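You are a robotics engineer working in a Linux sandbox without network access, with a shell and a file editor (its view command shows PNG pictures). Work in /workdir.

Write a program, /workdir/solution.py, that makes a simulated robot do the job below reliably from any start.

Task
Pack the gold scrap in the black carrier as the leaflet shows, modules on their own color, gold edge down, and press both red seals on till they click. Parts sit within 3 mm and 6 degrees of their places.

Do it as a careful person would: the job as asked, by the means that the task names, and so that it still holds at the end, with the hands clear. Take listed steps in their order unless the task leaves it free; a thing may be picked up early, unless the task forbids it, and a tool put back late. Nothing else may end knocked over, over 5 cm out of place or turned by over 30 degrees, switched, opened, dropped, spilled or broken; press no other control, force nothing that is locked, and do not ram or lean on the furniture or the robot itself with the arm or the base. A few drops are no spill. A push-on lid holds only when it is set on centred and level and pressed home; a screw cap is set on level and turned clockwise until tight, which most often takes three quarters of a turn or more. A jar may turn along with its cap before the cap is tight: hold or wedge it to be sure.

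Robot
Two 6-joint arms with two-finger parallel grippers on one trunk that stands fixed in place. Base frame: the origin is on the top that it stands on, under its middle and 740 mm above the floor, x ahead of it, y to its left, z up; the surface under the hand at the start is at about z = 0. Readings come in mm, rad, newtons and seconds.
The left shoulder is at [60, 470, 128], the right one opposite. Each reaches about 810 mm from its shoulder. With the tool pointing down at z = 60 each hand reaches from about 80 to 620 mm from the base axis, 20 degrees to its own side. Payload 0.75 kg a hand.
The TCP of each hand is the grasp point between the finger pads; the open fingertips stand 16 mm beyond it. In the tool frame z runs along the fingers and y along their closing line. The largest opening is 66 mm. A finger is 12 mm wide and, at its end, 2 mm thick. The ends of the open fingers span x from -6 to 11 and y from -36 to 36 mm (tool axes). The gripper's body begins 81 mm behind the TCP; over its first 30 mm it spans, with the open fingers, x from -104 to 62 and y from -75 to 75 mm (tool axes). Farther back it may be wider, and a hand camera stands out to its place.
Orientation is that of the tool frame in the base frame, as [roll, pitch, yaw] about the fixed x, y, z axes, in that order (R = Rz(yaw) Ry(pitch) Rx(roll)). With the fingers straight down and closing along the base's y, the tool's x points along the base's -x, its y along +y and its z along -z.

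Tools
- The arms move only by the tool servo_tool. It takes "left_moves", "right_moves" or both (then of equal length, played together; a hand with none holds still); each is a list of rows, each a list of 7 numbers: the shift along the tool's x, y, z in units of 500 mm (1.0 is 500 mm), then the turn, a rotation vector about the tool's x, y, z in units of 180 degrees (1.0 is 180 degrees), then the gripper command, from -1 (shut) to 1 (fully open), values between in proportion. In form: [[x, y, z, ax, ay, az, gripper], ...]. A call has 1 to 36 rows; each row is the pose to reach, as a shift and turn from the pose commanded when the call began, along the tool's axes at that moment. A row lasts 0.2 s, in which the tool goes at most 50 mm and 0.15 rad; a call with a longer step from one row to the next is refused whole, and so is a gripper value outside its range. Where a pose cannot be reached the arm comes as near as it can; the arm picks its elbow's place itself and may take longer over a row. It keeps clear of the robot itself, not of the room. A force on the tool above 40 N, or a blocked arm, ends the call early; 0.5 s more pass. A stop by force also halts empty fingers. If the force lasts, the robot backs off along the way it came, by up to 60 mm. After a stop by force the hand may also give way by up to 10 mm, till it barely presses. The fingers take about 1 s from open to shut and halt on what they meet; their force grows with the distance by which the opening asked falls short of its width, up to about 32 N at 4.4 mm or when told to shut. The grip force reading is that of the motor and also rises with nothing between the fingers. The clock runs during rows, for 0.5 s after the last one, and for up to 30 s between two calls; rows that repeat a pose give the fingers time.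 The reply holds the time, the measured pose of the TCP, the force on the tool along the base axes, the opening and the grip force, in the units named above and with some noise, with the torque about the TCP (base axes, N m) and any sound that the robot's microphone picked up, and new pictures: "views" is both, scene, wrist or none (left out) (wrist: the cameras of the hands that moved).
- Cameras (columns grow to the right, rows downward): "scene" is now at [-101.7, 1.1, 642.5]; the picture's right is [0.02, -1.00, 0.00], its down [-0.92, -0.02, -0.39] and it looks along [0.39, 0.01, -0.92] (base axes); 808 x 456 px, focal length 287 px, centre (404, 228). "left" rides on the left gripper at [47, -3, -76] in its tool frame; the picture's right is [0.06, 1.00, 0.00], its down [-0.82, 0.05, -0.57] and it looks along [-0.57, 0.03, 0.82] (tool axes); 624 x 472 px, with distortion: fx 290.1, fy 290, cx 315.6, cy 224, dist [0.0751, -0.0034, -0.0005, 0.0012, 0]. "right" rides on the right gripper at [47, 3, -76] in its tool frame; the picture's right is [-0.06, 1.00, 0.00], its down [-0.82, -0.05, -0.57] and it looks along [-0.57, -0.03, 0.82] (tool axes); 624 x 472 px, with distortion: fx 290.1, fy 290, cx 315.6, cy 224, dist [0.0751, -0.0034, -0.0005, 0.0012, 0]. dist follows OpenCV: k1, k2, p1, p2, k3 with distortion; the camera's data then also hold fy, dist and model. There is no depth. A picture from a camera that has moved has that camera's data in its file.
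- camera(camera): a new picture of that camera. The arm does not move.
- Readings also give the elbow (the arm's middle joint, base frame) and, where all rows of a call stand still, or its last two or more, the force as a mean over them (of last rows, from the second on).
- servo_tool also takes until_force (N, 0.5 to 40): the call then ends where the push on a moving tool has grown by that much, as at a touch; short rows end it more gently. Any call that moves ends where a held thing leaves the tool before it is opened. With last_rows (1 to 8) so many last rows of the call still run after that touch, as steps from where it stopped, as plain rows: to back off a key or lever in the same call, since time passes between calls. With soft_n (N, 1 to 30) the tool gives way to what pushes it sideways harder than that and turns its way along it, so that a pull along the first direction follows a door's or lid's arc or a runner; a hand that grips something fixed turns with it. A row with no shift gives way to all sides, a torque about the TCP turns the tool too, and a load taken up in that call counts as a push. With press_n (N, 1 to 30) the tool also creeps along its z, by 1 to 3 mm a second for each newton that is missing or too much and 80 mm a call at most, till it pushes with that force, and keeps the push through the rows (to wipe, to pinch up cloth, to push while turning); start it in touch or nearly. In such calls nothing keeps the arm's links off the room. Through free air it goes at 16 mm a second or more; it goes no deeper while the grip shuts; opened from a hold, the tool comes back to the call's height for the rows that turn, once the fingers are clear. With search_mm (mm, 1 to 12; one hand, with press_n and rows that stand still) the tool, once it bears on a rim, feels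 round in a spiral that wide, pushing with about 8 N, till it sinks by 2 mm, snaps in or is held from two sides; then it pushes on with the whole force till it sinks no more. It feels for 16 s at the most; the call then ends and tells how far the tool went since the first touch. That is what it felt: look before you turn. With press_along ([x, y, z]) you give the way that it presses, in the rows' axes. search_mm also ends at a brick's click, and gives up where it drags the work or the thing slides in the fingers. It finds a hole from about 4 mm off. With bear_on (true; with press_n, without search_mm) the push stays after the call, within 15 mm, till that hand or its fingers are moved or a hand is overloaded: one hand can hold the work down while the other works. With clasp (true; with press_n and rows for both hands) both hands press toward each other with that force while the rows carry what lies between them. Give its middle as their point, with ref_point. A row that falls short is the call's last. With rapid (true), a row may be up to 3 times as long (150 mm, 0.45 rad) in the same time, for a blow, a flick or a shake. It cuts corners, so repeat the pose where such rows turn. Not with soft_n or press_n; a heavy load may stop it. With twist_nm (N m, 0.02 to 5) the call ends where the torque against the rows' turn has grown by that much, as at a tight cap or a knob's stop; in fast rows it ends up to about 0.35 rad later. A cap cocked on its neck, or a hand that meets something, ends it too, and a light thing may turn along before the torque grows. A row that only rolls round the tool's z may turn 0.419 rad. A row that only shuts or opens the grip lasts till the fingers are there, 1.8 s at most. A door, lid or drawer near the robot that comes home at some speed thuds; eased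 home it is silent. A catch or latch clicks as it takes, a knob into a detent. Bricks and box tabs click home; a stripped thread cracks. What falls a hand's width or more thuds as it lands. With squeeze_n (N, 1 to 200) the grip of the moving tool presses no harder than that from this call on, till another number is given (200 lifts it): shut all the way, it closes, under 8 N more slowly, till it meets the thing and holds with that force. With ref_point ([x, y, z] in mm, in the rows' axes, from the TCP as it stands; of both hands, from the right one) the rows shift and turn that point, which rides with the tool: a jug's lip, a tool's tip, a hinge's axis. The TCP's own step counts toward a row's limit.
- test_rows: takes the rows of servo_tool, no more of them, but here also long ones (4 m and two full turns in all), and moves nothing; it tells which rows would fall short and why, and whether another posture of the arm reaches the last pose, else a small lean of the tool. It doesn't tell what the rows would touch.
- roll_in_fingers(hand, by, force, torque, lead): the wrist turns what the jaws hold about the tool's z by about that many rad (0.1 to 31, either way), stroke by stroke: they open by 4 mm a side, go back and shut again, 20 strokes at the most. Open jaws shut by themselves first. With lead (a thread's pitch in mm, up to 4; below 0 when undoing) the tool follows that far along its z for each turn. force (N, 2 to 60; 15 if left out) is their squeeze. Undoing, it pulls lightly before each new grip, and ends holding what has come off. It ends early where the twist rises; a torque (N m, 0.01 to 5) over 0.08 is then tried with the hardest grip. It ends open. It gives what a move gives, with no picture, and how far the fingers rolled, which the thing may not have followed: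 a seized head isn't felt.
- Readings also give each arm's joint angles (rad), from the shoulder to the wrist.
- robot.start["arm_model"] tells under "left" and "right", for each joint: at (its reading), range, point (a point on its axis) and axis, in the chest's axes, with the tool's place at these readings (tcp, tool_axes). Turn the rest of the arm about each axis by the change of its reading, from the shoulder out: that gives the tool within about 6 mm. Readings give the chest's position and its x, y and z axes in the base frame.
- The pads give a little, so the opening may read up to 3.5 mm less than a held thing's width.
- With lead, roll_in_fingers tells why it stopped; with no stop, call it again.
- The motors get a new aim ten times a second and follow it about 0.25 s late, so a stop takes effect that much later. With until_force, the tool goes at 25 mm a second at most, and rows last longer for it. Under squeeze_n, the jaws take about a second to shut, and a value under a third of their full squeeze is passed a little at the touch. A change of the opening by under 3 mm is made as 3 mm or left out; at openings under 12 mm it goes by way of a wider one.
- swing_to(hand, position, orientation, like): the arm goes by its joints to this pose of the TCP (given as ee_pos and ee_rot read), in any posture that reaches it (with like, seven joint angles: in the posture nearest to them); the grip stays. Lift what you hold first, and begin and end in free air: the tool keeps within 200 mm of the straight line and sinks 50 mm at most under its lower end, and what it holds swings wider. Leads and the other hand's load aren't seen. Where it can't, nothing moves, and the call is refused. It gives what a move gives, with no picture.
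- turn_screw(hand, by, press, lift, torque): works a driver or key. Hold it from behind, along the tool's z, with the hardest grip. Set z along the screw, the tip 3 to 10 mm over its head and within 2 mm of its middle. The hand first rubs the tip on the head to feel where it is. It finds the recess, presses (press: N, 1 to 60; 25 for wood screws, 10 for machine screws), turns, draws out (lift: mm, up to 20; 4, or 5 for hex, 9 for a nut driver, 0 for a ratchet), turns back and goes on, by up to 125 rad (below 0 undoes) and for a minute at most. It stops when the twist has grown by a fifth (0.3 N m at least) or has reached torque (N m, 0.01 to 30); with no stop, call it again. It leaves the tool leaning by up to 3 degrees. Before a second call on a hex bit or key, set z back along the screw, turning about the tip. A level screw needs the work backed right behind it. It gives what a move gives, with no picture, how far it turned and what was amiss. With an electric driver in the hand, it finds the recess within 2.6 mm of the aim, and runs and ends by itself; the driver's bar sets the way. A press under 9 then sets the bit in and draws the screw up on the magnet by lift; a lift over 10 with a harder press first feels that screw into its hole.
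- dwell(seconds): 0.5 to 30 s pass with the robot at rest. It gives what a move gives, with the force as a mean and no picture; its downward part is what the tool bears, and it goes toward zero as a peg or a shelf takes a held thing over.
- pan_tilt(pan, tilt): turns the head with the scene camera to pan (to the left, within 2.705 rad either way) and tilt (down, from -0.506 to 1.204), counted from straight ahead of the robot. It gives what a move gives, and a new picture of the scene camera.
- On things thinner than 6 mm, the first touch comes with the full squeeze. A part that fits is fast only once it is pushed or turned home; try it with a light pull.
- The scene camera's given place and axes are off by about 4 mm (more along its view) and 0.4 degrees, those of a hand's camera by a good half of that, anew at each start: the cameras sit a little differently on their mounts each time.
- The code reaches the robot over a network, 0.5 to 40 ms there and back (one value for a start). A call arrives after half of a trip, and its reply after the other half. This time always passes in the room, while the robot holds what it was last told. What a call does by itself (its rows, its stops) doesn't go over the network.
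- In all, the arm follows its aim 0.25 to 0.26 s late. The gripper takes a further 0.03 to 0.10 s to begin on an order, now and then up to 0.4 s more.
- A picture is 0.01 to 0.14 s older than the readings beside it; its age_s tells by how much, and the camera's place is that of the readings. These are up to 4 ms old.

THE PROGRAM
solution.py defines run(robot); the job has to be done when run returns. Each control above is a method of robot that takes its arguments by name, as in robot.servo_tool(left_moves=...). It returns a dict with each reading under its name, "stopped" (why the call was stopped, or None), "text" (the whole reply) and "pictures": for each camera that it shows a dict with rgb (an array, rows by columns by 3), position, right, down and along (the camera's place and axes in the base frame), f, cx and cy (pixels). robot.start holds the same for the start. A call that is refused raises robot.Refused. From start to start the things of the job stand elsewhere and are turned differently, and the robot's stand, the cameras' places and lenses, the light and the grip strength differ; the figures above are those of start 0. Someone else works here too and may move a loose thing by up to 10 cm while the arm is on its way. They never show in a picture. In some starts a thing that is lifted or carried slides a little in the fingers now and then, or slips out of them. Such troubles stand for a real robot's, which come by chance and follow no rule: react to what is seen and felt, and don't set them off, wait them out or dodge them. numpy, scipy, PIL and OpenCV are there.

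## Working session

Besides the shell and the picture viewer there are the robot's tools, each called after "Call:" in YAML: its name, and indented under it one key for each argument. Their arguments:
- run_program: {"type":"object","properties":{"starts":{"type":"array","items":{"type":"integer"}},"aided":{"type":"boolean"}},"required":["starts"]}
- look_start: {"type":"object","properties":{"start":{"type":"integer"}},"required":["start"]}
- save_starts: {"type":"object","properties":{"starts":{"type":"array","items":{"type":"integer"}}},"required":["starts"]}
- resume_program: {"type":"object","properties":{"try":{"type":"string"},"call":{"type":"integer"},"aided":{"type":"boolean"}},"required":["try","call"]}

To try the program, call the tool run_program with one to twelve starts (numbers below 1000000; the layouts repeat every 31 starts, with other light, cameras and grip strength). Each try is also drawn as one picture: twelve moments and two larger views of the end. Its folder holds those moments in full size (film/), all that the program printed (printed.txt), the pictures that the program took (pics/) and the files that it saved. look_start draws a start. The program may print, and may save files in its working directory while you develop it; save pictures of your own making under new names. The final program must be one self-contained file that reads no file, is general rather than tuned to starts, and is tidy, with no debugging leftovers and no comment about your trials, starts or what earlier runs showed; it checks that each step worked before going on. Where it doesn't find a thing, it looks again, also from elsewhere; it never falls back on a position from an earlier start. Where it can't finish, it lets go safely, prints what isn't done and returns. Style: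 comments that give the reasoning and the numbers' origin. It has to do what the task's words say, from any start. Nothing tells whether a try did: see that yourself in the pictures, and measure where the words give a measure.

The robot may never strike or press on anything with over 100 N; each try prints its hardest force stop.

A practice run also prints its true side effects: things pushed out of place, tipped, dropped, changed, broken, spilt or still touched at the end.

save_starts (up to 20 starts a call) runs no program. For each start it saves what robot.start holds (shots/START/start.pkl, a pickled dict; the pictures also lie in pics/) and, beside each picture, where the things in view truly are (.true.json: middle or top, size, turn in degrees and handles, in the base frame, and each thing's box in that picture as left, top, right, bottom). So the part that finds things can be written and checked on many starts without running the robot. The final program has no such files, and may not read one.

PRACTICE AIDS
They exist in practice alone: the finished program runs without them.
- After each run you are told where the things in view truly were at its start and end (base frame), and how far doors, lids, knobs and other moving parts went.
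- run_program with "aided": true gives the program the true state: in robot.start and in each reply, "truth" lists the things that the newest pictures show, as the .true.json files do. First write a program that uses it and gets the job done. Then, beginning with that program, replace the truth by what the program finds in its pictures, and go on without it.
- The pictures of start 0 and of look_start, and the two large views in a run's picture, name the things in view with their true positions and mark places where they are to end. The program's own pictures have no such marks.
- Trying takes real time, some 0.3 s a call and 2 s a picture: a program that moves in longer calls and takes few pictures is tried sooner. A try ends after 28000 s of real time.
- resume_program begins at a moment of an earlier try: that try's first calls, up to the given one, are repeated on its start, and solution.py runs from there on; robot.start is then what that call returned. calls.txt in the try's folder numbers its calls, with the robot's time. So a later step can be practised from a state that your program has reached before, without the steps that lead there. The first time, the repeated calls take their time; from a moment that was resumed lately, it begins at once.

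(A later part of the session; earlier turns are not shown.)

Call:
run_program:
  starts: [112,113,114,115,116,117,118,119,120,121,122,123]
  aided: true

```text
start 112: the program ran to its end; ended at 1110 s after 629 calls; force stops 0; side effects: none; picture: runs/032_start112/film.png
truly, at the start (base frame, mm): shipping carrier middle [246.0, 79.0, 26.0], turned -88.0 degrees; memory module middle [235.0, -181.0, 23.0], turned -90.0 degrees; memory module middle [235.0, -259.0, 23.0], turned -90.0 degrees; memory module middle [235.0, -207.0, 23.0], turned -90.0 degrees; memory module middle [234.0, -285.0, 23.0], turned -90.0 degrees; memory module middle [235.0, -155.0, 23.0], turned -90.0 degrees; memory module middle [235.0, -233.0, 23.0], turned -90.0 degrees; large ceramic chip middle [385.0, -113.0, 20.0], turned -95.0 degrees; large ceramic chip middle [377.0, -269.0, 20.0], turned -90.0 degrees; small ceramic chip middle [370.0, -197.0, 20.0], turned -87.0 degrees; small ceramic chip middle [374.0, -328.0, 20.0], turned -86.0 degrees; keeper bar middle [405.0, 180.0, 8.0], turned -90.0 degrees; carrier lid middle [289.0, 449.0, 37.0], turned 73.0 degrees; press seal middle [373.0, 45.0, 9.0], turned 164.0 degrees; press seal middle [370.0, -22.0, 9.0], turned -9.0 degrees; packing leaflet middle [535.0, 1.0, 133.0], turned -92.0 degrees
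truly, at the end (base frame, mm): shipping carrier middle [249.0, 79.0, 26.0], turned -89.0 degrees; memory module middle [247.0, 179.0, 23.0], turned -89.0 degrees; memory module middle [249.0, 139.0, 23.0], turned 91.0 degrees; memory module middle [248.0, 159.0, 23.0], turned -89.0 degrees; memory module middle [248.0, 79.0, 23.0], turned 91.0 degrees; memory module middle [248.0, 119.0, 23.0], turned 91.0 degrees; memory module middle [248.0, 99.0, 23.0], turned 91.0 degrees; large ceramic chip middle [212.0, 30.0, 18.0], turned 1.0 degrees; large ceramic chip middle [288.0, 31.0, 18.0], turned 1.0 degrees; small ceramic chip middle [213.0, -21.0, 18.0], turned -89.0 degrees; small ceramic chip middle [289.0, -20.0, 18.0], turned -89.0 degrees; keeper bar middle [247.0, 130.0, 46.0], turned -89.0 degrees; carrier lid middle [248.0, 80.0, 45.0], turned -89.0 degrees; press seal middle [246.0, 231.0, 22.0], turned -147.0 degrees; press seal middle [252.0, -73.0, 22.0], turned -53.0 degrees; dead circuit board middle [600.0, -490.0, 8.0], turned -85.0 degrees
Packed and sealed.

start 113: the program ran to its end; ended at 1096 s after 623 calls; force stops 0; side effects: none; picture: runs/032_start113/film.png
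truly, at the start (base frame, mm): shipping carrier middle [299.0, 91.0, 26.0], turned -88.0 degrees; memory module middle [285.0, -181.0, 23.0], turned -90.0 degrees; memory module middle [285.0, -259.0, 23.0], turned -90.0 degrees; memory module middle [285.0, -207.0, 23.0], turned -90.0 degrees; memory module middle [285.0, -285.0, 23.0], turned -90.0 degrees; memory module middle [285.0, -155.0, 23.0], turned -90.0 degrees; memory module middle [285.0, -233.0, 23.0], turned -90.0 degrees; large ceramic chip middle [430.0, -120.0, 20.0], turned -90.0 degrees; large ceramic chip middle [425.0, -256.0, 20.0], turned -91.0 degrees; small ceramic chip middle [426.0, -180.0, 19.0], turned -86.0 degrees; small ceramic chip middle [424.0, -333.0, 20.0], turned -83.0 degrees; keeper bar middle [453.0, 194.0, 8.0], turned -75.0 degrees; carrier lid middle [345.0, 484.0, 37.0], turned -14.0 degrees; press seal middle [472.0, -46.0, 9.0], turned -34.0 degrees; press seal middle [174.0, -105.0, 9.0], turned -14.0 degrees; packing leaflet middle [616.0, 65.0, 133.0], turned -91.0 degrees
truly, at the end (base frame, mm): shipping carrier middle [301.0, 92.0, 26.0], turned -89.0 degrees; memory module middle [299.0, 192.0, 23.0], turned -88.0 degrees; memory module middle [299.0, 152.0, 23.0], turned -89.0 degrees; memory module middle [299.0, 172.0, 23.0], turned 91.0 degrees; memory module middle [300.0, 91.0, 23.0], turned -89.0 degrees; memory module middle [299.0, 132.0, 23.0], turned 91.0 degrees; memory module middle [300.0, 111.0, 23.0], turned 91.0 degrees; large ceramic chip middle [263.0, 42.0, 18.0], turned 1.0 degrees; large ceramic chip middle [340.0, 45.0, 18.0], turned 1.0 degrees; small ceramic chip middle [264.0, -8.0, 18.0], turned -89.0 degrees; small ceramic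 chip middle [341.0, -7.0, 18.0], turned -89.0 degrees; keeper bar middle [299.0, 142.0, 46.0], turned -89.0 degrees; carrier lid middle [300.0, 91.0, 45.0], turned -89.0 degrees; press seal middle [297.0, 244.0, 22.0], turned -98.0 degrees; press seal middle [304.0, -60.0, 22.0], turned 74.0 degrees
the right hand does not settle where it should
Packed and sealed.

start 114: the program ran to its end; ended at 1036 s after 578 calls; force stops 0; side effects: none; picture: runs/032_start114/film.png
truly, at the start (base frame, mm): shipping carrier middle [173.0, 23.0, 26.0], turned -79.0 degrees; memory module middle [285.0, -231.0, 23.0], turned -90.0 degrees; memory module middle [285.0, -309.0, 23.0], turned -90.0 degrees; memory module middle [285.0, -257.0, 23.0], turned -90.0 degrees; memory module middle [285.0, -335.0, 23.0], turned -90.0 degrees; memory module middle [285.0, -205.0, 23.0], turned -90.0 degrees; memory module middle [285.0, -283.0, 23.0], turned -90.0 degrees; large ceramic chip middle [430.0, -170.0, 20.0], turned -90.0 degrees; large ceramic chip middle [433.0, -319.0, 20.0], turned -95.0 degrees; small ceramic chip middle [430.0, -260.0, 19.0], turned -84.0 degrees; small ceramic chip middle [445.0, -384.0, 19.0], turned -91.0 degrees; keeper bar middle [372.0, 158.0, 8.0], turned -47.0 degrees; carrier lid middle [333.0, 337.0, 37.0], turned 177.0 degrees; press seal middle [452.0, 22.0, 9.0], turned 140.0 degrees; press seal middle [490.0, -104.0, 9.0], turned -155.0 degrees; packing leaflet middle [619.0, 20.0, 133.0], turned -90.0 degrees
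truly, at the end (base frame, mm): shipping carrier middle [173.0, 22.0, 26.0], turned -79.0 degrees; memory module middle [154.0, 120.0, 23.0], turned -79.0 degrees; memory module middle [161.0, 80.0, 23.0], turned 101.0 degrees; memory module middle [157.0, 100.0, 23.0], turned -79.0 degrees; memory module middle [174.0, 23.0, 23.0], turned -79.0 degrees; memory module middle [165.0, 61.0, 23.0], turned -79.0 degrees; memory module middle [169.0, 41.0, 23.0], turned 101.0 degrees; large ceramic chip middle [145.0, -32.0, 18.0], turned -169.0 degrees; large ceramic chip middle [219.0, -18.0, 18.0], turned -168.0 degrees; small ceramic chip middle [155.0, -82.0, 18.0], turned 101.0 degrees; small ceramic chip middle [230.0, -67.0, 18.0], turned -168.0 degrees; keeper bar middle [163.0, 72.0, 46.0], turned -79.0 degrees; carrier lid middle [173.0, 21.0, 45.0], turned 101.0 degrees; press seal middle [143.0, 171.0, 22.0], turned 128.0 degrees; press seal middle [202.0, -127.0, 22.0], turned -75.0 degrees
Packed and sealed.

start 115: the program ran to its end; ended at 1282 s after 742 calls; force stops 0; side effects: none; picture: runs/032_start115/film.png
truly, at the start (base frame, mm): shipping carrier middle [214.0, 31.0, 26.0], turned -111.0 degrees; memory module middle [285.0, -231.0, 23.0], turned -90.0 degrees; memory module middle [285.0, -309.0, 23.0], turned -90.0 degrees; memory module middle [285.0, -257.0, 23.0], turned -90.0 degrees; memory module middle [285.0, -335.0, 23.0], turned -90.0 degrees; memory module middle [285.0, -205.0, 23.0], turned -90.0 degrees; memory module middle [285.0, -283.0, 23.0], turned -90.0 degrees; large ceramic chip middle [431.0, -180.0, 20.0], turned -95.0 degrees; large ceramic chip middle [430.0, -315.0, 20.0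], turned -90.0 degrees; small ceramic chip middle [419.0, -243.0, 20.0], turned -87.0 degrees; small ceramic chip middle [423.0, -382.0, 20.0], turned -76.0 degrees; keeper bar middle [463.0, 14.0, 8.0], turned -95.0 degrees; carrier lid middle [433.0, 411.0, 37.0], turned -168.0 degrees; press seal middle [483.0, -91.0, 9.0], turned 179.0 degrees; press seal middle [385.0, -93.0, 9.0], turned 10.0 degrees; packing leaflet middle [619.0, -32.0, 133.0], turned -92.0 degrees
truly, at the end (base frame, mm): shipping carrier middle [216.0, 32.0, 26.0], turned -112.0 degrees; memory module middle [252.0, 124.0, 23.0], turned 68.0 degrees; memory module middle [238.0, 87.0, 23.0], turned 68.0 degrees; memory module middle [246.0, 106.0, 23.0], turned 68.0 degrees; memory module middle [216.0, 31.0, 23.0], turned 68.0 degrees; memory module middle [230.0, 69.0, 23.0], turned 68.0 degrees; memory module middle [223.0, 50.0, 23.0], turned 68.0 degrees; large ceramic chip middle [163.0, 0.0, 18.0], turned -22.0 degrees; large ceramic chip middle [233.0, -26.0, 18.0], turned -22.0 degrees; small ceramic chip middle [143.0, -46.0, 18.0], turned 158.0 degrees; small ceramic chip middle [215.0, -75.0, 18.0], turned -112.0 degrees; keeper bar middle [234.0, 79.0, 46.0], turned 68.0 degrees; carrier lid middle [215.0, 31.0, 45.0], turned 68.0 degrees; press seal middle [159.0, -110.0, 22.0], turned -159.0 degrees; press seal middle [272.0, 173.0, 22.0], turned -57.0 degrees
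the right hand does not settle where it should
the blue module does not go down into its place
the right hand does not settle where it should
Packed and sealed.

start 116: the program ran to its end; ended at 832 s after 503 calls; force stops 0; side effects: none; picture: runs/032_start116/film.png
truly, at the start (base frame, mm): shipping carrier middle [270.0, -62.0, 26.0], turned -94.0 degrees; memory module middle [285.0, -331.0, 23.0], turned -90.0 degrees; memory module middle [285.0, -409.0, 23.0], turned -90.0 degrees; memory module middle [285.0, -357.0, 23.0], turned -90.0 degrees; memory module middle [285.0, -435.0, 23.0], turned -90.0 degrees; memory module middle [285.0, -305.0, 23.0], turned -90.0 degrees; memory module middle [285.0, -383.0, 23.0], turned -90.0 degrees; large ceramic chip middle [431.0, -263.0, 20.0], turned -88.0 degrees; large ceramic chip middle [429.0, -405.0, 20.0], turned -93.0 degrees; small ceramic chip middle [437.0, -343.0, 20.0], turned -91.0 degrees; small ceramic chip middle [442.0, -477.0, 20.0], turned -86.0 degrees; keeper bar middle [459.0, -54.0, 8.0], turned -119.0 degrees; carrier lid middle [239.0, 273.0, 37.0], turned 2.0 degrees; press seal middle [420.0, 96.0, 9.0], turned 66.0 degrees; press seal middle [470.0, -186.0, 9.0], turned 36.0 degrees; packing leaflet middle [619.0, -80.0, 133.0], turned -90.0 degrees
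truly, at the end (base frame, mm): shipping carrier middle [269.0, -62.0, 26.0], turned -94.0 degrees; memory module middle [277.0, 38.0, 23.0], turned 86.0 degrees; memory module middle [274.0, -2.0, 23.0], turned -94.0 degrees; memory module middle [275.0, 18.0, 23.0], turned 86.0 degrees; memory module middle [269.0, -62.0, 23.0], turned -94.0 degrees; memory module middle [272.0, -22.0, 23.0], turned 86.0 degrees; memory module middle [271.0, -42.0, 23.0], turned 85.0 degrees; large ceramic chip middle [228.0, -106.0, 18.0], turned 176.0 degrees; large ceramic chip middle [303.0, -113.0, 18.0], turned 176.0 degrees; small ceramic chip middle [224.0, -158.0, 18.0], turned 86.0 degrees; small ceramic chip middle [300.0, -163.0, 18.0], turned 86.0 degrees; keeper bar middle [274.0, -12.0, 46.0], turned -94.0 degrees; carrier lid middle [268.0, -61.0, 45.0], turned -94.0 degrees; press seal middle [281.0, 90.0, 22.0], turned -25.0 degrees; press seal middle [258.0, -213.0, 22.0], turned 120.0 degrees
Packed and sealed.

start 117: the program ran to its end; ended at 1076 s after 621 calls; force stops 0; side effects: none; picture: runs/032_start117/film.png
truly, at the start (base frame, mm): shipping carrier middle [251.0, 88.0, 26.0], turned -89.0 degrees; memory module middle [235.0, -181.0, 23.0], turned -90.0 degrees; memory module middle [235.0, -259.0, 23.0], turned -90.0 degrees; memory module middle [235.0, -207.0, 23.0], turned -90.0 degrees; memory module middle [235.0, -285.0, 23.0], turned -90.0 degrees; memory module middle [235.0, -155.0, 23.0], turned -90.0 degrees; memory module middle [235.0, -233.0, 23.0], turned -90.0 degrees; large ceramic chip middle [380.0, -120.0, 20.0], turned -90.0 degrees; large ceramic chip middle [383.0, -265.0, 20.0],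 turned -93.0 degrees; small ceramic chip middle [380.0, -195.0, 20.0], turned -90.0 degrees; small ceramic chip middle [380.0, -330.0, 20.0], turned -90.0 degrees; keeper bar middle [404.0, 146.0, 8.0], turned 115.0 degrees; carrier lid middle [323.0, 402.0, 37.0], turned -177.0 degrees; press seal middle [442.0, -262.0, 9.0], turned -87.0 degrees; press seal middle [447.0, -187.0, 9.0], turned 143.0 degrees; packing leaflet middle [559.0, 88.0, 133.0], turned -89.0 degrees
truly, at the end (base frame, mm): shipping carrier middle [251.0, 88.0, 26.0], turned -89.0 degrees; memory module middle [249.0, 188.0, 23.0], turned -89.0 degrees; memory module middle [250.0, 147.0, 23.0], turned 91.0 degrees; memory module middle [250.0, 168.0, 23.0], turned -89.0 degrees; memory module middle [251.0, 88.0, 23.0], turned 91.0 degrees; memory module middle [250.0, 128.0, 23.0], turned -89.0 degrees; memory module middle [251.0, 108.0, 23.0], turned 91.0 degrees; large ceramic chip middle [214.0, 39.0, 18.0], turned 1.0 degrees; large ceramic chip middle [291.0, 41.0, 18.0], turned -179.0 degrees; small ceramic chip middle [215.0, -12.0, 18.0], turned 1.0 degrees; small ceramic chip middle [291.0, -10.0, 18.0], turned -89.0 degrees; keeper bar middle [250.0, 137.0, 46.0], turned 91.0 degrees; carrier lid middle [251.0, 87.0, 45.0], turned 91.0 degrees; press seal middle [254.0, -64.0, 22.0], turned 6.0 degrees; press seal middle [249.0, 240.0, 22.0], turned -128.0 degrees; dead circuit board middle [600.0, -490.0, 8.0], turned -85.0 degrees
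Packed and sealed.

start 118: the program ran to its end; ended at 913 s after 543 calls; force stops 0; side effects: none; picture: runs/032_start118/film.png
truly, at the start (base frame, mm): shipping carrier middle [282.0, -104.0, 26.0], turned 171.0 degrees; memory module middle [285.0, -331.0, 23.0], turned -90.0 degrees; memory module middle [285.0, -409.0, 23.0], turned -90.0 degrees; memory module middle [285.0, -357.0, 23.0], turned -90.0 degrees; memory module middle [285.0, -435.0, 23.0], turned -90.0 degrees; memory module middle [285.0, -305.0, 23.0], turned -90.0 degrees; memory module middle [285.0, -383.0, 23.0], turned -90.0 degrees; large ceramic chip middle [428.0, -278.0, 20.0], turned -83.0 degrees; large ceramic chip middle [431.0, -420.0, 20.0], turned -93.0 degrees; small ceramic chip middle [435.0, -363.0, 17.0], turned -86.0 degrees; small ceramic chip middle [420.0, -481.0, 20.0], turned -95.0 degrees; keeper bar middle [225.0, 72.0, 8.0], turned -5.0 degrees; carrier lid middle [226.0, 269.0, 37.0], turned -179.0 degrees; press seal middle [450.0, 92.0, 9.0], turned -78.0 degrees; press seal middle [504.0, -270.0, 9.0], turned -147.0 degrees
truly, at the end (base frame, mm): shipping carrier middle [287.0, -95.0, 26.0], turned 173.0 degrees; memory module middle [387.0, -108.0, 23.0], turned 172.0 degrees; memory module middle [347.0, -102.0, 23.0], turned 172.0 degrees; memory module middle [367.0, -106.0, 23.0], turned 173.0 degrees; memory module middle [288.0, -94.0, 23.0], turned 173.0 degrees; memory module middle [327.0, -101.0, 23.0], turned -7.0 degrees; memory module middle [307.0, -98.0, 23.0], turned 173.0 degrees; large ceramic chip middle [245.0, -52.0, 18.0], turned 82.0 degrees; large ceramic chip middle [236.0, -126.0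, 18.0], turned -97.0 degrees; small ceramic chip middle [194.0, -44.0, 18.0], turned 173.0 degrees; small ceramic chip middle [184.0, -119.0, 18.0], turned -8.0 degrees; keeper bar middle [338.0, -102.0, 46.0], turned -7.0 degrees; carrier lid middle [287.0, -94.0, 45.0], turned -7.0 degrees; press seal middle [137.0, -75.0, 22.0], turned -109.0 degrees; press seal middle [438.0, -115.0, 22.0], turned -77.0 degrees
the seal does not go down into its place
Packed and sealed.

start 119: the program ran to its end; ended at 1120 s after 645 calls; force stops 0; side effects: none; picture: runs/032_start119/film.png
truly, at the start (base frame, mm): shipping carrier middle [201.0, 31.0, 26.0], turned -92.0 degrees; memory module middle [235.0, -181.0, 23.0], turned -90.0 degrees; memory module middle [235.0, -259.0, 23.0], turned -90.0 degrees; memory module middle [235.0, -207.0, 23.0], turned -90.0 degrees; memory module middle [235.0, -285.0, 23.0], turned -90.0 degrees; memory module middle [235.0, -155.0, 23.0], turned -90.0 degrees; memory module middle [235.0, -233.0, 23.0], turned -90.0 degrees; large ceramic chip middle [378.0, -127.0, 20.0], turned -89.0 degrees; large ceramic chip middle [380.0, -265.0, 20.0], turned -90.0 degrees; small ceramic chip middle [377.0, -194.0, 20.0], turned -97.0 degrees; small ceramic chip middle [380.0, -330.0, 20.0], turned -90.0 degrees; keeper bar middle [385.0, 178.0, 8.0], turned 115.0 degrees; carrier lid middle [327.0, 402.0, 37.0], turned -9.0 degrees; press seal middle [341.0, 28.0, 9.0], turned 41.0 degrees; press seal middle [485.0, -175.0, 9.0], turned -20.0 degrees; packing leaflet middle [569.0, 70.0, 133.0], turned -90.0 degrees
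truly, at the end (base frame, mm): shipping carrier middle [200.0, 34.0, 26.0], turned -92.0 degrees; memory module middle [204.0, 133.0, 23.0], turned -92.0 degrees; memory module middle [202.0, 94.0, 23.0], turned 88.0 degrees; memory module middle [203.0, 113.0, 23.0], turned 88.0 degrees; memory module middle [199.0, 34.0, 23.0], turned -92.0 degrees; memory module middle [201.0, 74.0, 23.0], turned -93.0 degrees; memory module middle [200.0, 54.0, 23.0], turned -92.0 degrees; large ceramic chip middle [160.0, -14.0, 18.0], turned -2.0 degrees; large ceramic chip middle [235.0, -15.0, 18.0], turned 178.0 degrees; small ceramic chip middle [158.0, -64.0, 18.0], turned -2.0 degrees; small ceramic chip middle [233.0, -66.0, 18.0], turned 178.0 degrees; keeper bar middle [202.0, 83.0, 46.0], turned -92.0 degrees; carrier lid middle [200.0, 33.0, 45.0], turned -92.0 degrees; press seal middle [206.0, 186.0, 22.0], turned -54.0 degrees; press seal middle [194.0, -118.0, 22.0], turned -1.0 degrees; dead circuit board middle [600.0, -490.0, 8.0], turned -85.0 degrees
the green module does not go down into its place
the green module does not go down into its place
the small chip does not go down into its place
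Packed and sealed.

start 120: the program ran to its end; ended at 973 s after 572 calls; force stops 0; side effects: none; picture: runs/032_start120/film.png
truly, at the start (base frame, mm): shipping carrier middle [292.0, 64.0, 26.0], turned -84.0 degrees; memory module middle [285.0, -231.0, 23.0], turned -90.0 degrees; memory module middle [285.0, -309.0, 23.0], turned -90.0 degrees; memory module middle [279.0, -256.0, 23.0], turned -90.0 degrees; memory module middle [285.0, -335.0, 23.0], turned -90.0 degrees; memory module middle [285.0, -205.0, 23.0], turned -90.0 degrees; memory module middle [285.0, -283.0, 23.0], turned -90.0 degrees; large ceramic chip middle [435.0, -178.0, 20.0], turned -86.0 degrees; large ceramic chip middle [431.0, -309.0, 20.0], turned -86.0 degrees; small ceramic chip middle [439.0, -242.0, 20.0], turned -83.0 degrees; small ceramic chip middle [428.0, -375.0, 20.0], turned -90.0 degrees; keeper bar middle [433.0, -22.0, 8.0], turned 78.0 degrees; carrier lid middle [358.0, 390.0, 37.0], turned 172.0 degrees; press seal middle [551.0, -344.0, 9.0], turned -173.0 degrees; press seal middle [496.0, 25.0, 9.0], turned 120.0 degrees; packing leaflet middle [624.0, 8.0, 133.0], turned -90.0 degrees
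truly, at the end (base frame, mm): shipping carrier middle [294.0, 64.0, 26.0], turned -85.0 degrees; memory module middle [285.0, 163.0, 23.0], turned 95.0 degrees; memory module middle [289.0, 123.0, 23.0], turned -85.0 degrees; memory module middle [288.0, 143.0, 23.0], turned 95.0 degrees; memory module middle [294.0, 64.0, 23.0], turned 95.0 degrees; memory module middle [290.0, 104.0, 23.0], turned -85.0 degrees; memory module middle [292.0, 84.0, 23.0], turned 95.0 degrees; large ceramic chip middle [260.0, 13.0, 18.0], turned -175.0 degrees; large ceramic chip middle [337.0, 20.0, 18.0], turned -175.0 degrees; small ceramic chip middle [265.0, -38.0, 18.0], turned -85.0 degrees; small ceramic chip middle [341.0, -31.0, 18.0], turned -85.0 degrees; keeper bar middle [290.0, 114.0, 46.0], turned 95.0 degrees; carrier lid middle [294.0, 63.0, 45.0], turned 95.0 degrees; press seal middle [307.0, -87.0, 22.0], turned -69.0 degrees; press seal middle [281.0, 216.0, 22.0], turned 76.0 degrees
the blue module does not go down into its place
Packed and sealed.

start 121: the program ran to its end; ended at 915 s after 543 calls; force stops 0; side effects: none; picture: runs/032_start121/film.png
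truly, at the start (base frame, mm): shipping carrier middle [305.0, -38.0, 26.0], turned -89.0 degrees; memory module middle [285.0, -281.0, 23.0], turned -90.0 degrees; memory module middle [285.0, -359.0, 23.0], turned -90.0 degrees; memory module middle [285.0, -307.0, 23.0], turned -90.0 degrees; memory module middle [285.0, -385.0, 23.0], turned -90.0 degrees; memory module middle [285.0, -255.0, 23.0], turned -90.0 degrees; memory module middle [285.0, -333.0, 23.0], turned -90.0 degrees; large ceramic chip middle [434.0, -226.0, 20.0], turned -96.0 degrees; large ceramic chip middle [429.0, -357.0, 20.0], turned -96.0 degrees; small ceramic chip middle [430.0, -295.0, 20.0], turned -90.0 degrees; small ceramic chip middle [430.0, -430.0, 20.0], turned -90.0 degrees; keeper bar middle [440.0, 72.0, 8.0], turned 82.0 degrees; carrier lid middle [325.0, 278.0, 37.0], turned -13.0 degrees; press seal middle [447.0, -140.0, 9.0], turned -31.0 degrees; press seal middle [492.0, 69.0, 9.0], turned 1.0 degrees; packing leaflet middle [619.0, -30.0, 133.0], turned -90.0 degrees
truly, at the end (base frame, mm): shipping carrier middle [305.0, -39.0, 26.0], turned -89.0 degrees; memory module middle [302.0, 61.0, 23.0], turned 91.0 degrees; memory module middle [303.0, 21.0, 23.0], turned 91.0 degrees; memory module middle [302.0, 41.0, 23.0], turned 91.0 degrees; memory module middle [305.0, -39.0, 23.0], turned -89.0 degrees; memory module middle [303.0, 1.0, 23.0], turned -89.0 degrees; memory module middle [304.0, -19.0, 23.0], turned 91.0 degrees; large ceramic chip middle [268.0, -87.0, 18.0], turned 1.0 degrees; large ceramic chip middle [344.0, -85.0, 18.0], turned -179.0 degrees; small ceramic chip middle [269.0, -139.0, 18.0], turned -89.0 degrees; small ceramic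 chip middle [345.0, -137.0, 18.0], turned 91.0 degrees; keeper bar middle [303.0, 10.0, 46.0], turned 91.0 degrees; carrier lid middle [304.0, -39.0, 45.0], turned 91.0 degrees; press seal middle [308.0, -191.0, 22.0], turned 68.0 degrees; press seal middle [301.0, 113.0, 22.0], turned -66.0 degrees
the green module does not go down into its place
Packed and sealed.

start 122: the program ran to its end; ended at 978 s after 572 calls; force stops 0; side effects: none; picture: runs/032_start122/film.png
truly, at the start (base frame, mm): shipping carrier middle [284.0, 30.0, 26.0], turned -90.0 degrees; memory module middle [285.0, -231.0, 23.0], turned -90.0 degrees; memory module middle [285.0, -309.0, 23.0], turned -90.0 degrees; memory module middle [285.0, -257.0, 23.0], turned -90.0 degrees; memory module middle [285.0, -335.0, 23.0], turned -90.0 degrees; memory module middle [285.0, -205.0, 23.0], turned -90.0 degrees; memory module middle [285.0, -283.0, 23.0], turned -90.0 degrees; large ceramic chip middle [428.0, -164.0, 20.0], turned -95.0 degrees; large ceramic chip middle [430.0, -315.0, 20.0], turned -90.0 degrees; small ceramic chip middle [424.0, -249.0, 20.0], turned -78.0 degrees; small ceramic chip middle [433.0, -377.0, 20.0], turned -95.0 degrees; keeper bar middle [429.0, -3.0, 8.0], turned -102.0 degrees; carrier lid middle [374.0, 400.0, 37.0], turned 175.0 degrees; press seal middle [295.0, -170.0, 9.0], turned -158.0 degrees; press seal middle [523.0, -247.0, 9.0], turned 20.0 degrees; packing leaflet middle [587.0, 31.0, 133.0], turned -87.0 degrees
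truly, at the end (base frame, mm): shipping carrier middle [286.0, 29.0, 26.0], turned -90.0 degrees; memory module middle [285.0, 129.0, 23.0], turned 90.0 degrees; memory module middle [285.0, 89.0, 23.0], turned 90.0 degrees; memory module middle [286.0, 110.0, 23.0], turned -90.0 degrees; memory module middle [285.0, 29.0, 23.0], turned -90.0 degrees; memory module middle [285.0, 70.0, 23.0], turned 90.0 degrees; memory module middle [285.0, 49.0, 23.0], turned -90.0 degrees; large ceramic chip middle [247.0, -18.0, 18.0], turned 180.0 degrees; large ceramic chip middle [324.0, -19.0, 18.0], turned 0.0 degrees; small ceramic chip middle [248.0, -70.0, 18.0], turned 90.0 degrees; small ceramic chip middle [323.0, -70.0, 18.0], turned 90.0 degrees; keeper bar middle [286.0, 80.0, 46.0], turned -90.0 degrees; carrier lid middle [285.0, 30.0, 45.0], turned 90.0 degrees; press seal middle [286.0, 181.0, 22.0], turned 111.0 degrees; press seal middle [285.0, -123.0, 22.0], turned 110.0 degrees
Packed and sealed.

start 123: the program ran to its end; ended at 852 s after 525 calls; force stops 0; side effects: none; picture: runs/032_start123/film.png
truly, at the start (base frame, mm): shipping carrier middle [236.0, -42.0, 26.0], turned -86.0 degrees; memory module middle [235.0, -281.0, 23.0], turned -90.0 degrees; memory module middle [235.0, -359.0, 23.0], turned -90.0 degrees; memory module middle [235.0, -307.0, 23.0], turned -90.0 degrees; memory module middle [235.0, -385.0, 23.0], turned -90.0 degrees; memory module middle [235.0, -255.0, 23.0], turned -90.0 degrees; memory module middle [235.0, -333.0, 23.0], turned -90.0 degrees; large ceramic chip middle [380.0, -220.0, 20.0], turned -90.0 degrees; large ceramic chip middle [383.0, -360.0, 20.0], turned -84.0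 degrees; small ceramic chip middle [371.0, -299.0, 20.0], turned -87.0 degrees; small ceramic chip middle [377.0, -432.0, 20.0], turned -84.0 degrees; keeper bar middle [392.0, 119.0, 8.0], turned 84.0 degrees; carrier lid middle [131.0, 268.0, 37.0], turned -179.0 degrees; press seal middle [380.0, 5.0, 9.0], turned 114.0 degrees; press seal middle [474.0, -360.0, 9.0], turned -132.0 degrees; hank of wire middle [621.0, -419.0, 6.0], turned -43.0 degrees
truly, at the end (base frame, mm): shipping carrier middle [235.0, -41.0, 26.0], turned -86.0 degrees; memory module middle [227.0, 59.0, 23.0], turned 94.0 degrees; memory module middle [230.0, 19.0, 23.0], turned 94.0 degrees; memory module middle [229.0, 39.0, 23.0], turned 94.0 degrees; memory module middle [235.0, -41.0, 23.0], turned -86.0 degrees; memory module middle [232.0, -1.0, 23.0], turned 94.0 degrees; memory module middle [233.0, -21.0, 23.0], turned 94.0 degrees; large ceramic chip middle [200.0, -92.0, 18.0], turned -176.0 degrees; large ceramic chip middle [276.0, -86.0, 18.0], turned 4.0 degrees; small ceramic chip middle [204.0, -142.0, 18.0], turned -176.0 degrees; small ceramic chip middle [280.0, -136.0, 18.0], turned -176.0 degrees; keeper bar middle [232.0, 9.0, 46.0], turned 94.0 degrees; carrier lid middle [235.0, -41.0, 45.0], turned -86.0 degrees; press seal middle [224.0, 111.0, 22.0], turned 115.0 degrees; press seal middle [246.0, -192.0, 22.0], turned -36.0 degrees; dead circuit board middle [600.0, -590.0, 8.0], turned -85.0 degrees
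Packed and sealed.
```

```bash
cd /workdir && ls runs/032_start112 | head -20; ls runs/032_start112 | wc -l; cat dev/lg.sh; cat dev/seals.py | head -40; cat dev/debug.py
```

```text
calls.txt
film
film.png
log.txt
ov001.jpg
ov002.jpg
ov003.jpg
ov004.jpg
ov005.jpg
ov006.jpg
ov007.jpg
ov008.jpg
ov009.jpg
ov010.jpg
ov011.jpg
ov012.jpg
ov013.jpg
ov014.jpg
ov015.jpg
ov016.jpg
427
#!/bin/sh
# lg.sh run from to : compact log
f=/workdir/runs/$1/log.txt
awk -v a=${2:-0} -v b=${3:-99999} '$1+0>=a && $1+0<=b && $2 ~ /^#/' $f | sed -E 's/^ *([0-9]+)\.[0-9] #[0-9]+ +/\1 /; s/\[ +/[/g; s/ +/ /g; s/\. / /g; s/ \]/]/g; s/ module/M/g; s/ chip/C/g; s/ tilt 0.0//; s/true yaw/ty/; s/-0 /0 /g' | cut -c1-${W:-190}
import glob,re,numpy as np,sys
for d in sorted(glob.glob('/workdir/runs/0*')):
    if int(d.split('/')[-1][:3])<int(sys.argv[1]): continue
    try: L=open(d+'/log.txt').read().split('\n')
    except: continue
    out=[];arm=None;pos=None;snap=False;cur=None
    for l in L:
        m=re.search(r'insert (left|right)',l)
        if m: arm=m[1]; cur=None
        m=re.search(r'approach ([lr]) ',l)
        if m: a=m[1]
        m=re.search(r'ok +seal\d.*?\[ *(-?[\d.]+) +(-?[\d.]+) +(-?[\d.]+) *\]',l)
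        if m: pos=np.array([float(m[1]),float(m[2])])
        if 'press_home' in l: cur=None; arm='H'
        if 'heard: snap' in l: snap=True
        m=re.search(r'pressed \[ *(\S+) +(\S+) +(\S+?) *\] \[(\S+), (\S+), (\S+)\]',l)
        if m:
            if cur is None:
                r=np.linalg.norm(pos-[60,470 if a=='l' else -470]); cur=[f"{'H' if arm=='H' else ''}{a}{r:.0f}"]; out.append(cur)
            cur.append(f"{float(m[6]):.0f}({float(m[3]):.0f}){'!' if snap else ''}"); snap=False
    if out: print(d.split('/')[-1],' | '.join(' '.join(c) for c in out)[:170])


# ============================ development only ===============================
import pickle, time, traceback, os
np.set_printoptions(suppress=True, precision=2, linewidth=220)
_LOG = open('log.txt', 'w'); _D = dict(cell=None, n=0, calls=0, t=0.0, truth=None, depth=0)
def L(*a): print(f"{_D['t']:6.1f} #{_D['calls']}", *a, file=_LOG, flush=True)
class _Rob:
    def __init__(s, r): s._r = r; s.start = r.start; s.Refused = r.Refused
    def __getattr__(s, name):
        f = getattr(s._r, name)
        def g(**kw):
            try: r = f(**kw)
            except Exception as e: L('   !!', name, 'refused', e); raise
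            _D['calls'] += 1; _D['t'] = r.get('time', _D['t'])
            if r.get('pictures'): _D['truth'] = r.get('truth'); _D['pic'] = list(r['pictures'].values())[0]
            odd = [l for l in r['text'].split('\n') if l and not l.startswith(('left_', 'right_', 'chest', 'head', 'time', 'truth', 'left joints allow', 'right joints allow', 'stops so far', 'stopped in'))]
            if name not in ('camera', 'pan_tilt') and (odd or r['stopped']): L('   !!', name, r['stopped'], odd)
            return r
        return g
class _P(pickle.Pickler):
    def persistent_id(s, o):
        if isinstance(o, _Rob) or getattr(o, '__name__', '') == 'call': return 'robot'
        if isinstance(o, Shape): return 'shape ' + next((k for k, v in SHAPES.items() if v is o), '')
        if isinstance(o, type) and o.__module__ == __name__: return 'class ' + o.__name__
def _name(t): return f"{t.kind}{[u for u in _D['cell'].things if u.kind == t.kind].index(t) if t in _D['cell'].things else '?'}"
def _fmt(T):
    return f"{T[:3, 3].round(1)} yaw {np.degrees(np.arctan2(T[1, 0], T[0, 0])):.1f} tilt {np.degrees(np.arccos(np.clip(T[2, 2], -1, 1))):.1f}"
_NM = {'carrier': 'shipping carrier', 'green module': 'memory module', 'blue module': 'memory module', 'large chip': 'large ceramic chip', 'small chip': 'small ceramic chip', 'bar': 'keeper bar', 'lid': 'carrier lid', 'seal': 'press seal'}
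_H = {'carrier': 26, 'green module': 15, 'blue module': 15, 'large chip': 4, 'small chip': 4, 'bar': 7.8, 'lid': 37, 'seal': 8.3}
def _truth(t):
    tr = _D['truth']
    if not tr or t.kind not in _NM: return ''
    tr = [o for o in (tr if isinstance(tr, list) else tr['things']) if o['name'] == _NM[t.kind]]
    if not tr: return ''
    c = apply(t.world(), [0, 0, _H[t.kind]]); o = min(tr, key=lambda o: norm(c - o['centre']))
    return f"ERR {(c - o['centre']).round(1)} true yaw {o['yaw']} tilt {o['tilt']}"
def _overlay(view, extra=()):
    im = (255 * (view.rgb[:, :, ::-1] / 255.) ** 0.65).astype('uint8').copy(); ts = _D['cell'].things + [t for t in extra if t not in _D['cell'].things]
    for t in ts:
        rows, uv, n = view.outline(t.shape, inv(view.world()) @ t.world(), [(inv(view.world()) @ o.world(), o.shape.boxes) for o in ts + view.hands if o is not t])
        for u in uv: im[int(round(u[1])), int(round(u[0]))] = (0, 255, 255)
    cv2.imwrite(f"ov{view.n:03d}.jpg", im, [cv2.IMWRITE_JPEG_QUALITY, 93])
def _wrap(cls, name, before=None, after=None):
    f = getattr(cls, name)
    def g(s, *a, **k):
        if before: before(s, *a, **k)
        r = f(s, *a, **k)
        if after: after(r, s, *a, **k)
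        return r
    setattr(cls, name, g)
def _snap(view, cell, arm=None, **k):
    _D['n'] += 1; view.n = _D['n']; side = arm.side if isinstance(arm, Arm) else 'scene'
    keep = [a.reply for a in cell.arms]
    for a in cell.arms: a.reply = None
    pic = dict(_D['pic']); pic['rgb'] = cv2.imencode('.png', pic['rgb'])[1]
    with open(f"st{view.n:03d}.pkl", 'wb') as f: _P(f).dump(dict(cell=cell, side=side, pic=pic, truth=_D['truth'], call=_D['calls']))
    for a, r in zip(cell.arms, keep): a.reply = r
    L(f"  look {view.n} {side}"); _overlay(view)
_wrap(Cell, 'look', after=_snap); _wrap(Cell, 'overview', after=_snap)
_wrap(Cell, '__init__', before=lambda s, r: _D.update(cell=s))
_FITS = []
_wrap(Fit, '__init__', after=lambda r, s, *a, **k: _FITS.append(f"{s.hits}/{s.expected}e{s.evidence:.1f}s{getattr(s, 'surprise', 0):.1f}"))
def _tr(r, cell, view, t, *a, **k):
    L(f"   {'ok  ' if r else 'FAIL'} {_name(t)} {' '.join(_FITS[:2] + _FITS[2:][-1:])} {_fmt(t.world())}", f"nudge {cell.kalman.x[t.block] * [1, 1, 1, 57.3, 57.3, 57.3]}" if isinstance(t.parent, Arm) else '', _truth(t)); _overlay(view, [t])
for n in ('track', 'detect'): _wrap(Cell, n, before=lambda *a, **k: _FITS.clear(), after=_tr)
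def _ap(r, arm, T, *a, **k): L(f"  approach {arm.side[0]} miss {gap(arm.world(), T) * [1, 1, 1, 1e3, 1e3, 1e3]} lead {(arm.lead * 1e3).round(0)} q2 {arm.q[2]:.2f}")
_wrap(Arm, 'learn', before=lambda s, *a: _ap(None, s, *a))
_wrap(Arm, 'approach', before=lambda s, T, away, on=(): L('  approach-try') if len(on) else None)
_wrap(Arm, 'grip', after=lambda r, arm, o: L(f"  grip {arm.side[0]} {o:.0f} -> {arm.width} F {arm.reply[arm.side + '_grasp_force']}"))
def _mf(r, s, t, seat):
    arm = t.parent if isinstance(t.parent, Arm) else None
    if not arm and (norm(r.mean(0)) > 25 or _D.get('mf') == (_D['calls'], tuple(r.mean(0).round(1))) or abs(r[:, :2]).max() > 25): return
    _D['mf'] = (_D['calls'], tuple(r.mean(0).round(1)))
    L(f"  misfit {r.mean(0).round(1)} z {r[:, 2].round(1)}", f"F {arm.reply[arm.side + '_force']} w {arm.width} aim-q {gap(arm.aim, forward(arm.shoulder, arm.q + arm.lead))[:3].round(1)}" if arm else '')
_wrap(Packer, 'misfit', after=_mf)
if hasattr(Packer, 'report'): _wrap(Packer, 'report', before=lambda s, t, seat, seen: s.misfit(t, seat))
def _arg(a):
    if isinstance(a, Arm): return a.side
    if isinstance(a, Thing): return _name(a)
    if isinstance(a, Grasp): return f"G({apply(a.T, TIP).round(0)} z {a.T[:3, 2]} x {a.T[:3, 0]})"
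    if isinstance(a, np.ndarray) and a.shape == (4, 4): return _fmt(a)
    return str(a)[:60]
for cls, names in ((Packer, 'pack take set_down hand_over insert release verify regroup press_home'), (Cell, 'park find calibrate hunt')):
    for n in names.split():
        if hasattr(cls, n): _wrap(cls, n, before=lambda s, *a, n=n, **k: None if n == 'park' and a[0].parked else L(n.upper() if n == 'pack' else n, *map(_arg, a)))
_RF = []
_wrap(Hunt, 'refined', after=lambda r, s, *a: _RF.append(f"{r[0]:.1f}/{r[1]:.2f}"))
def _cc(r, h, *a):
    L(f"   {'FOUND' if r else 'NOTYET'} {_name(h.thing)} v{len(h.views)} {' '.join(_RF)} {_fmt(h.thing.world())}", _truth(h.thing))
    for v, _ in h.views: _overlay(v, [h.thing])
_wrap(Hunt, 'conclude', before=lambda *a: _RF.clear(), after=_cc)
for n in ('direct', 'relay', 'resting', 'handover'):
    _wrap(Planner, n, after=lambda r, s, *a, n=n: None if n == 'direct' and a[0] is not s.holds or n == 'direct' and len(a[1]) and a[1][0][2, 3] == 0 else L('  plan', n, len(s.holds), f'{r[0]:.1f}' if r else None))
_wrap(Trouble, '__init__', before=lambda s, *a: L('TROUBLE', *a))
_run = run
def run(robot):
    t0 = time.time()
    try: _run(_Rob(robot))
    except Exception: traceback.print_exc(limit=-4); L(traceback.format_exc())
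    L('END real', round(time.time() - t0), 'cpu', round(time.process_time()), 'rss', __import__('resource').getrusage(0).ru_maxrss // 1024, [(a.side, (a.kalman.x[a.offsets] * 1e3).round(0), a.kalman.x[a.mount_error]) for a in _D['cell'].arms])
_wrap(Arm, 'press_down', before=lambda s, f: _D.update(z=s.world()[:3, 3]), after=lambda r, s, f: f and L('  pressed', s.world()[:3, 3] - _D['z'], s.reply[s.side + '_force'], s.width))
```

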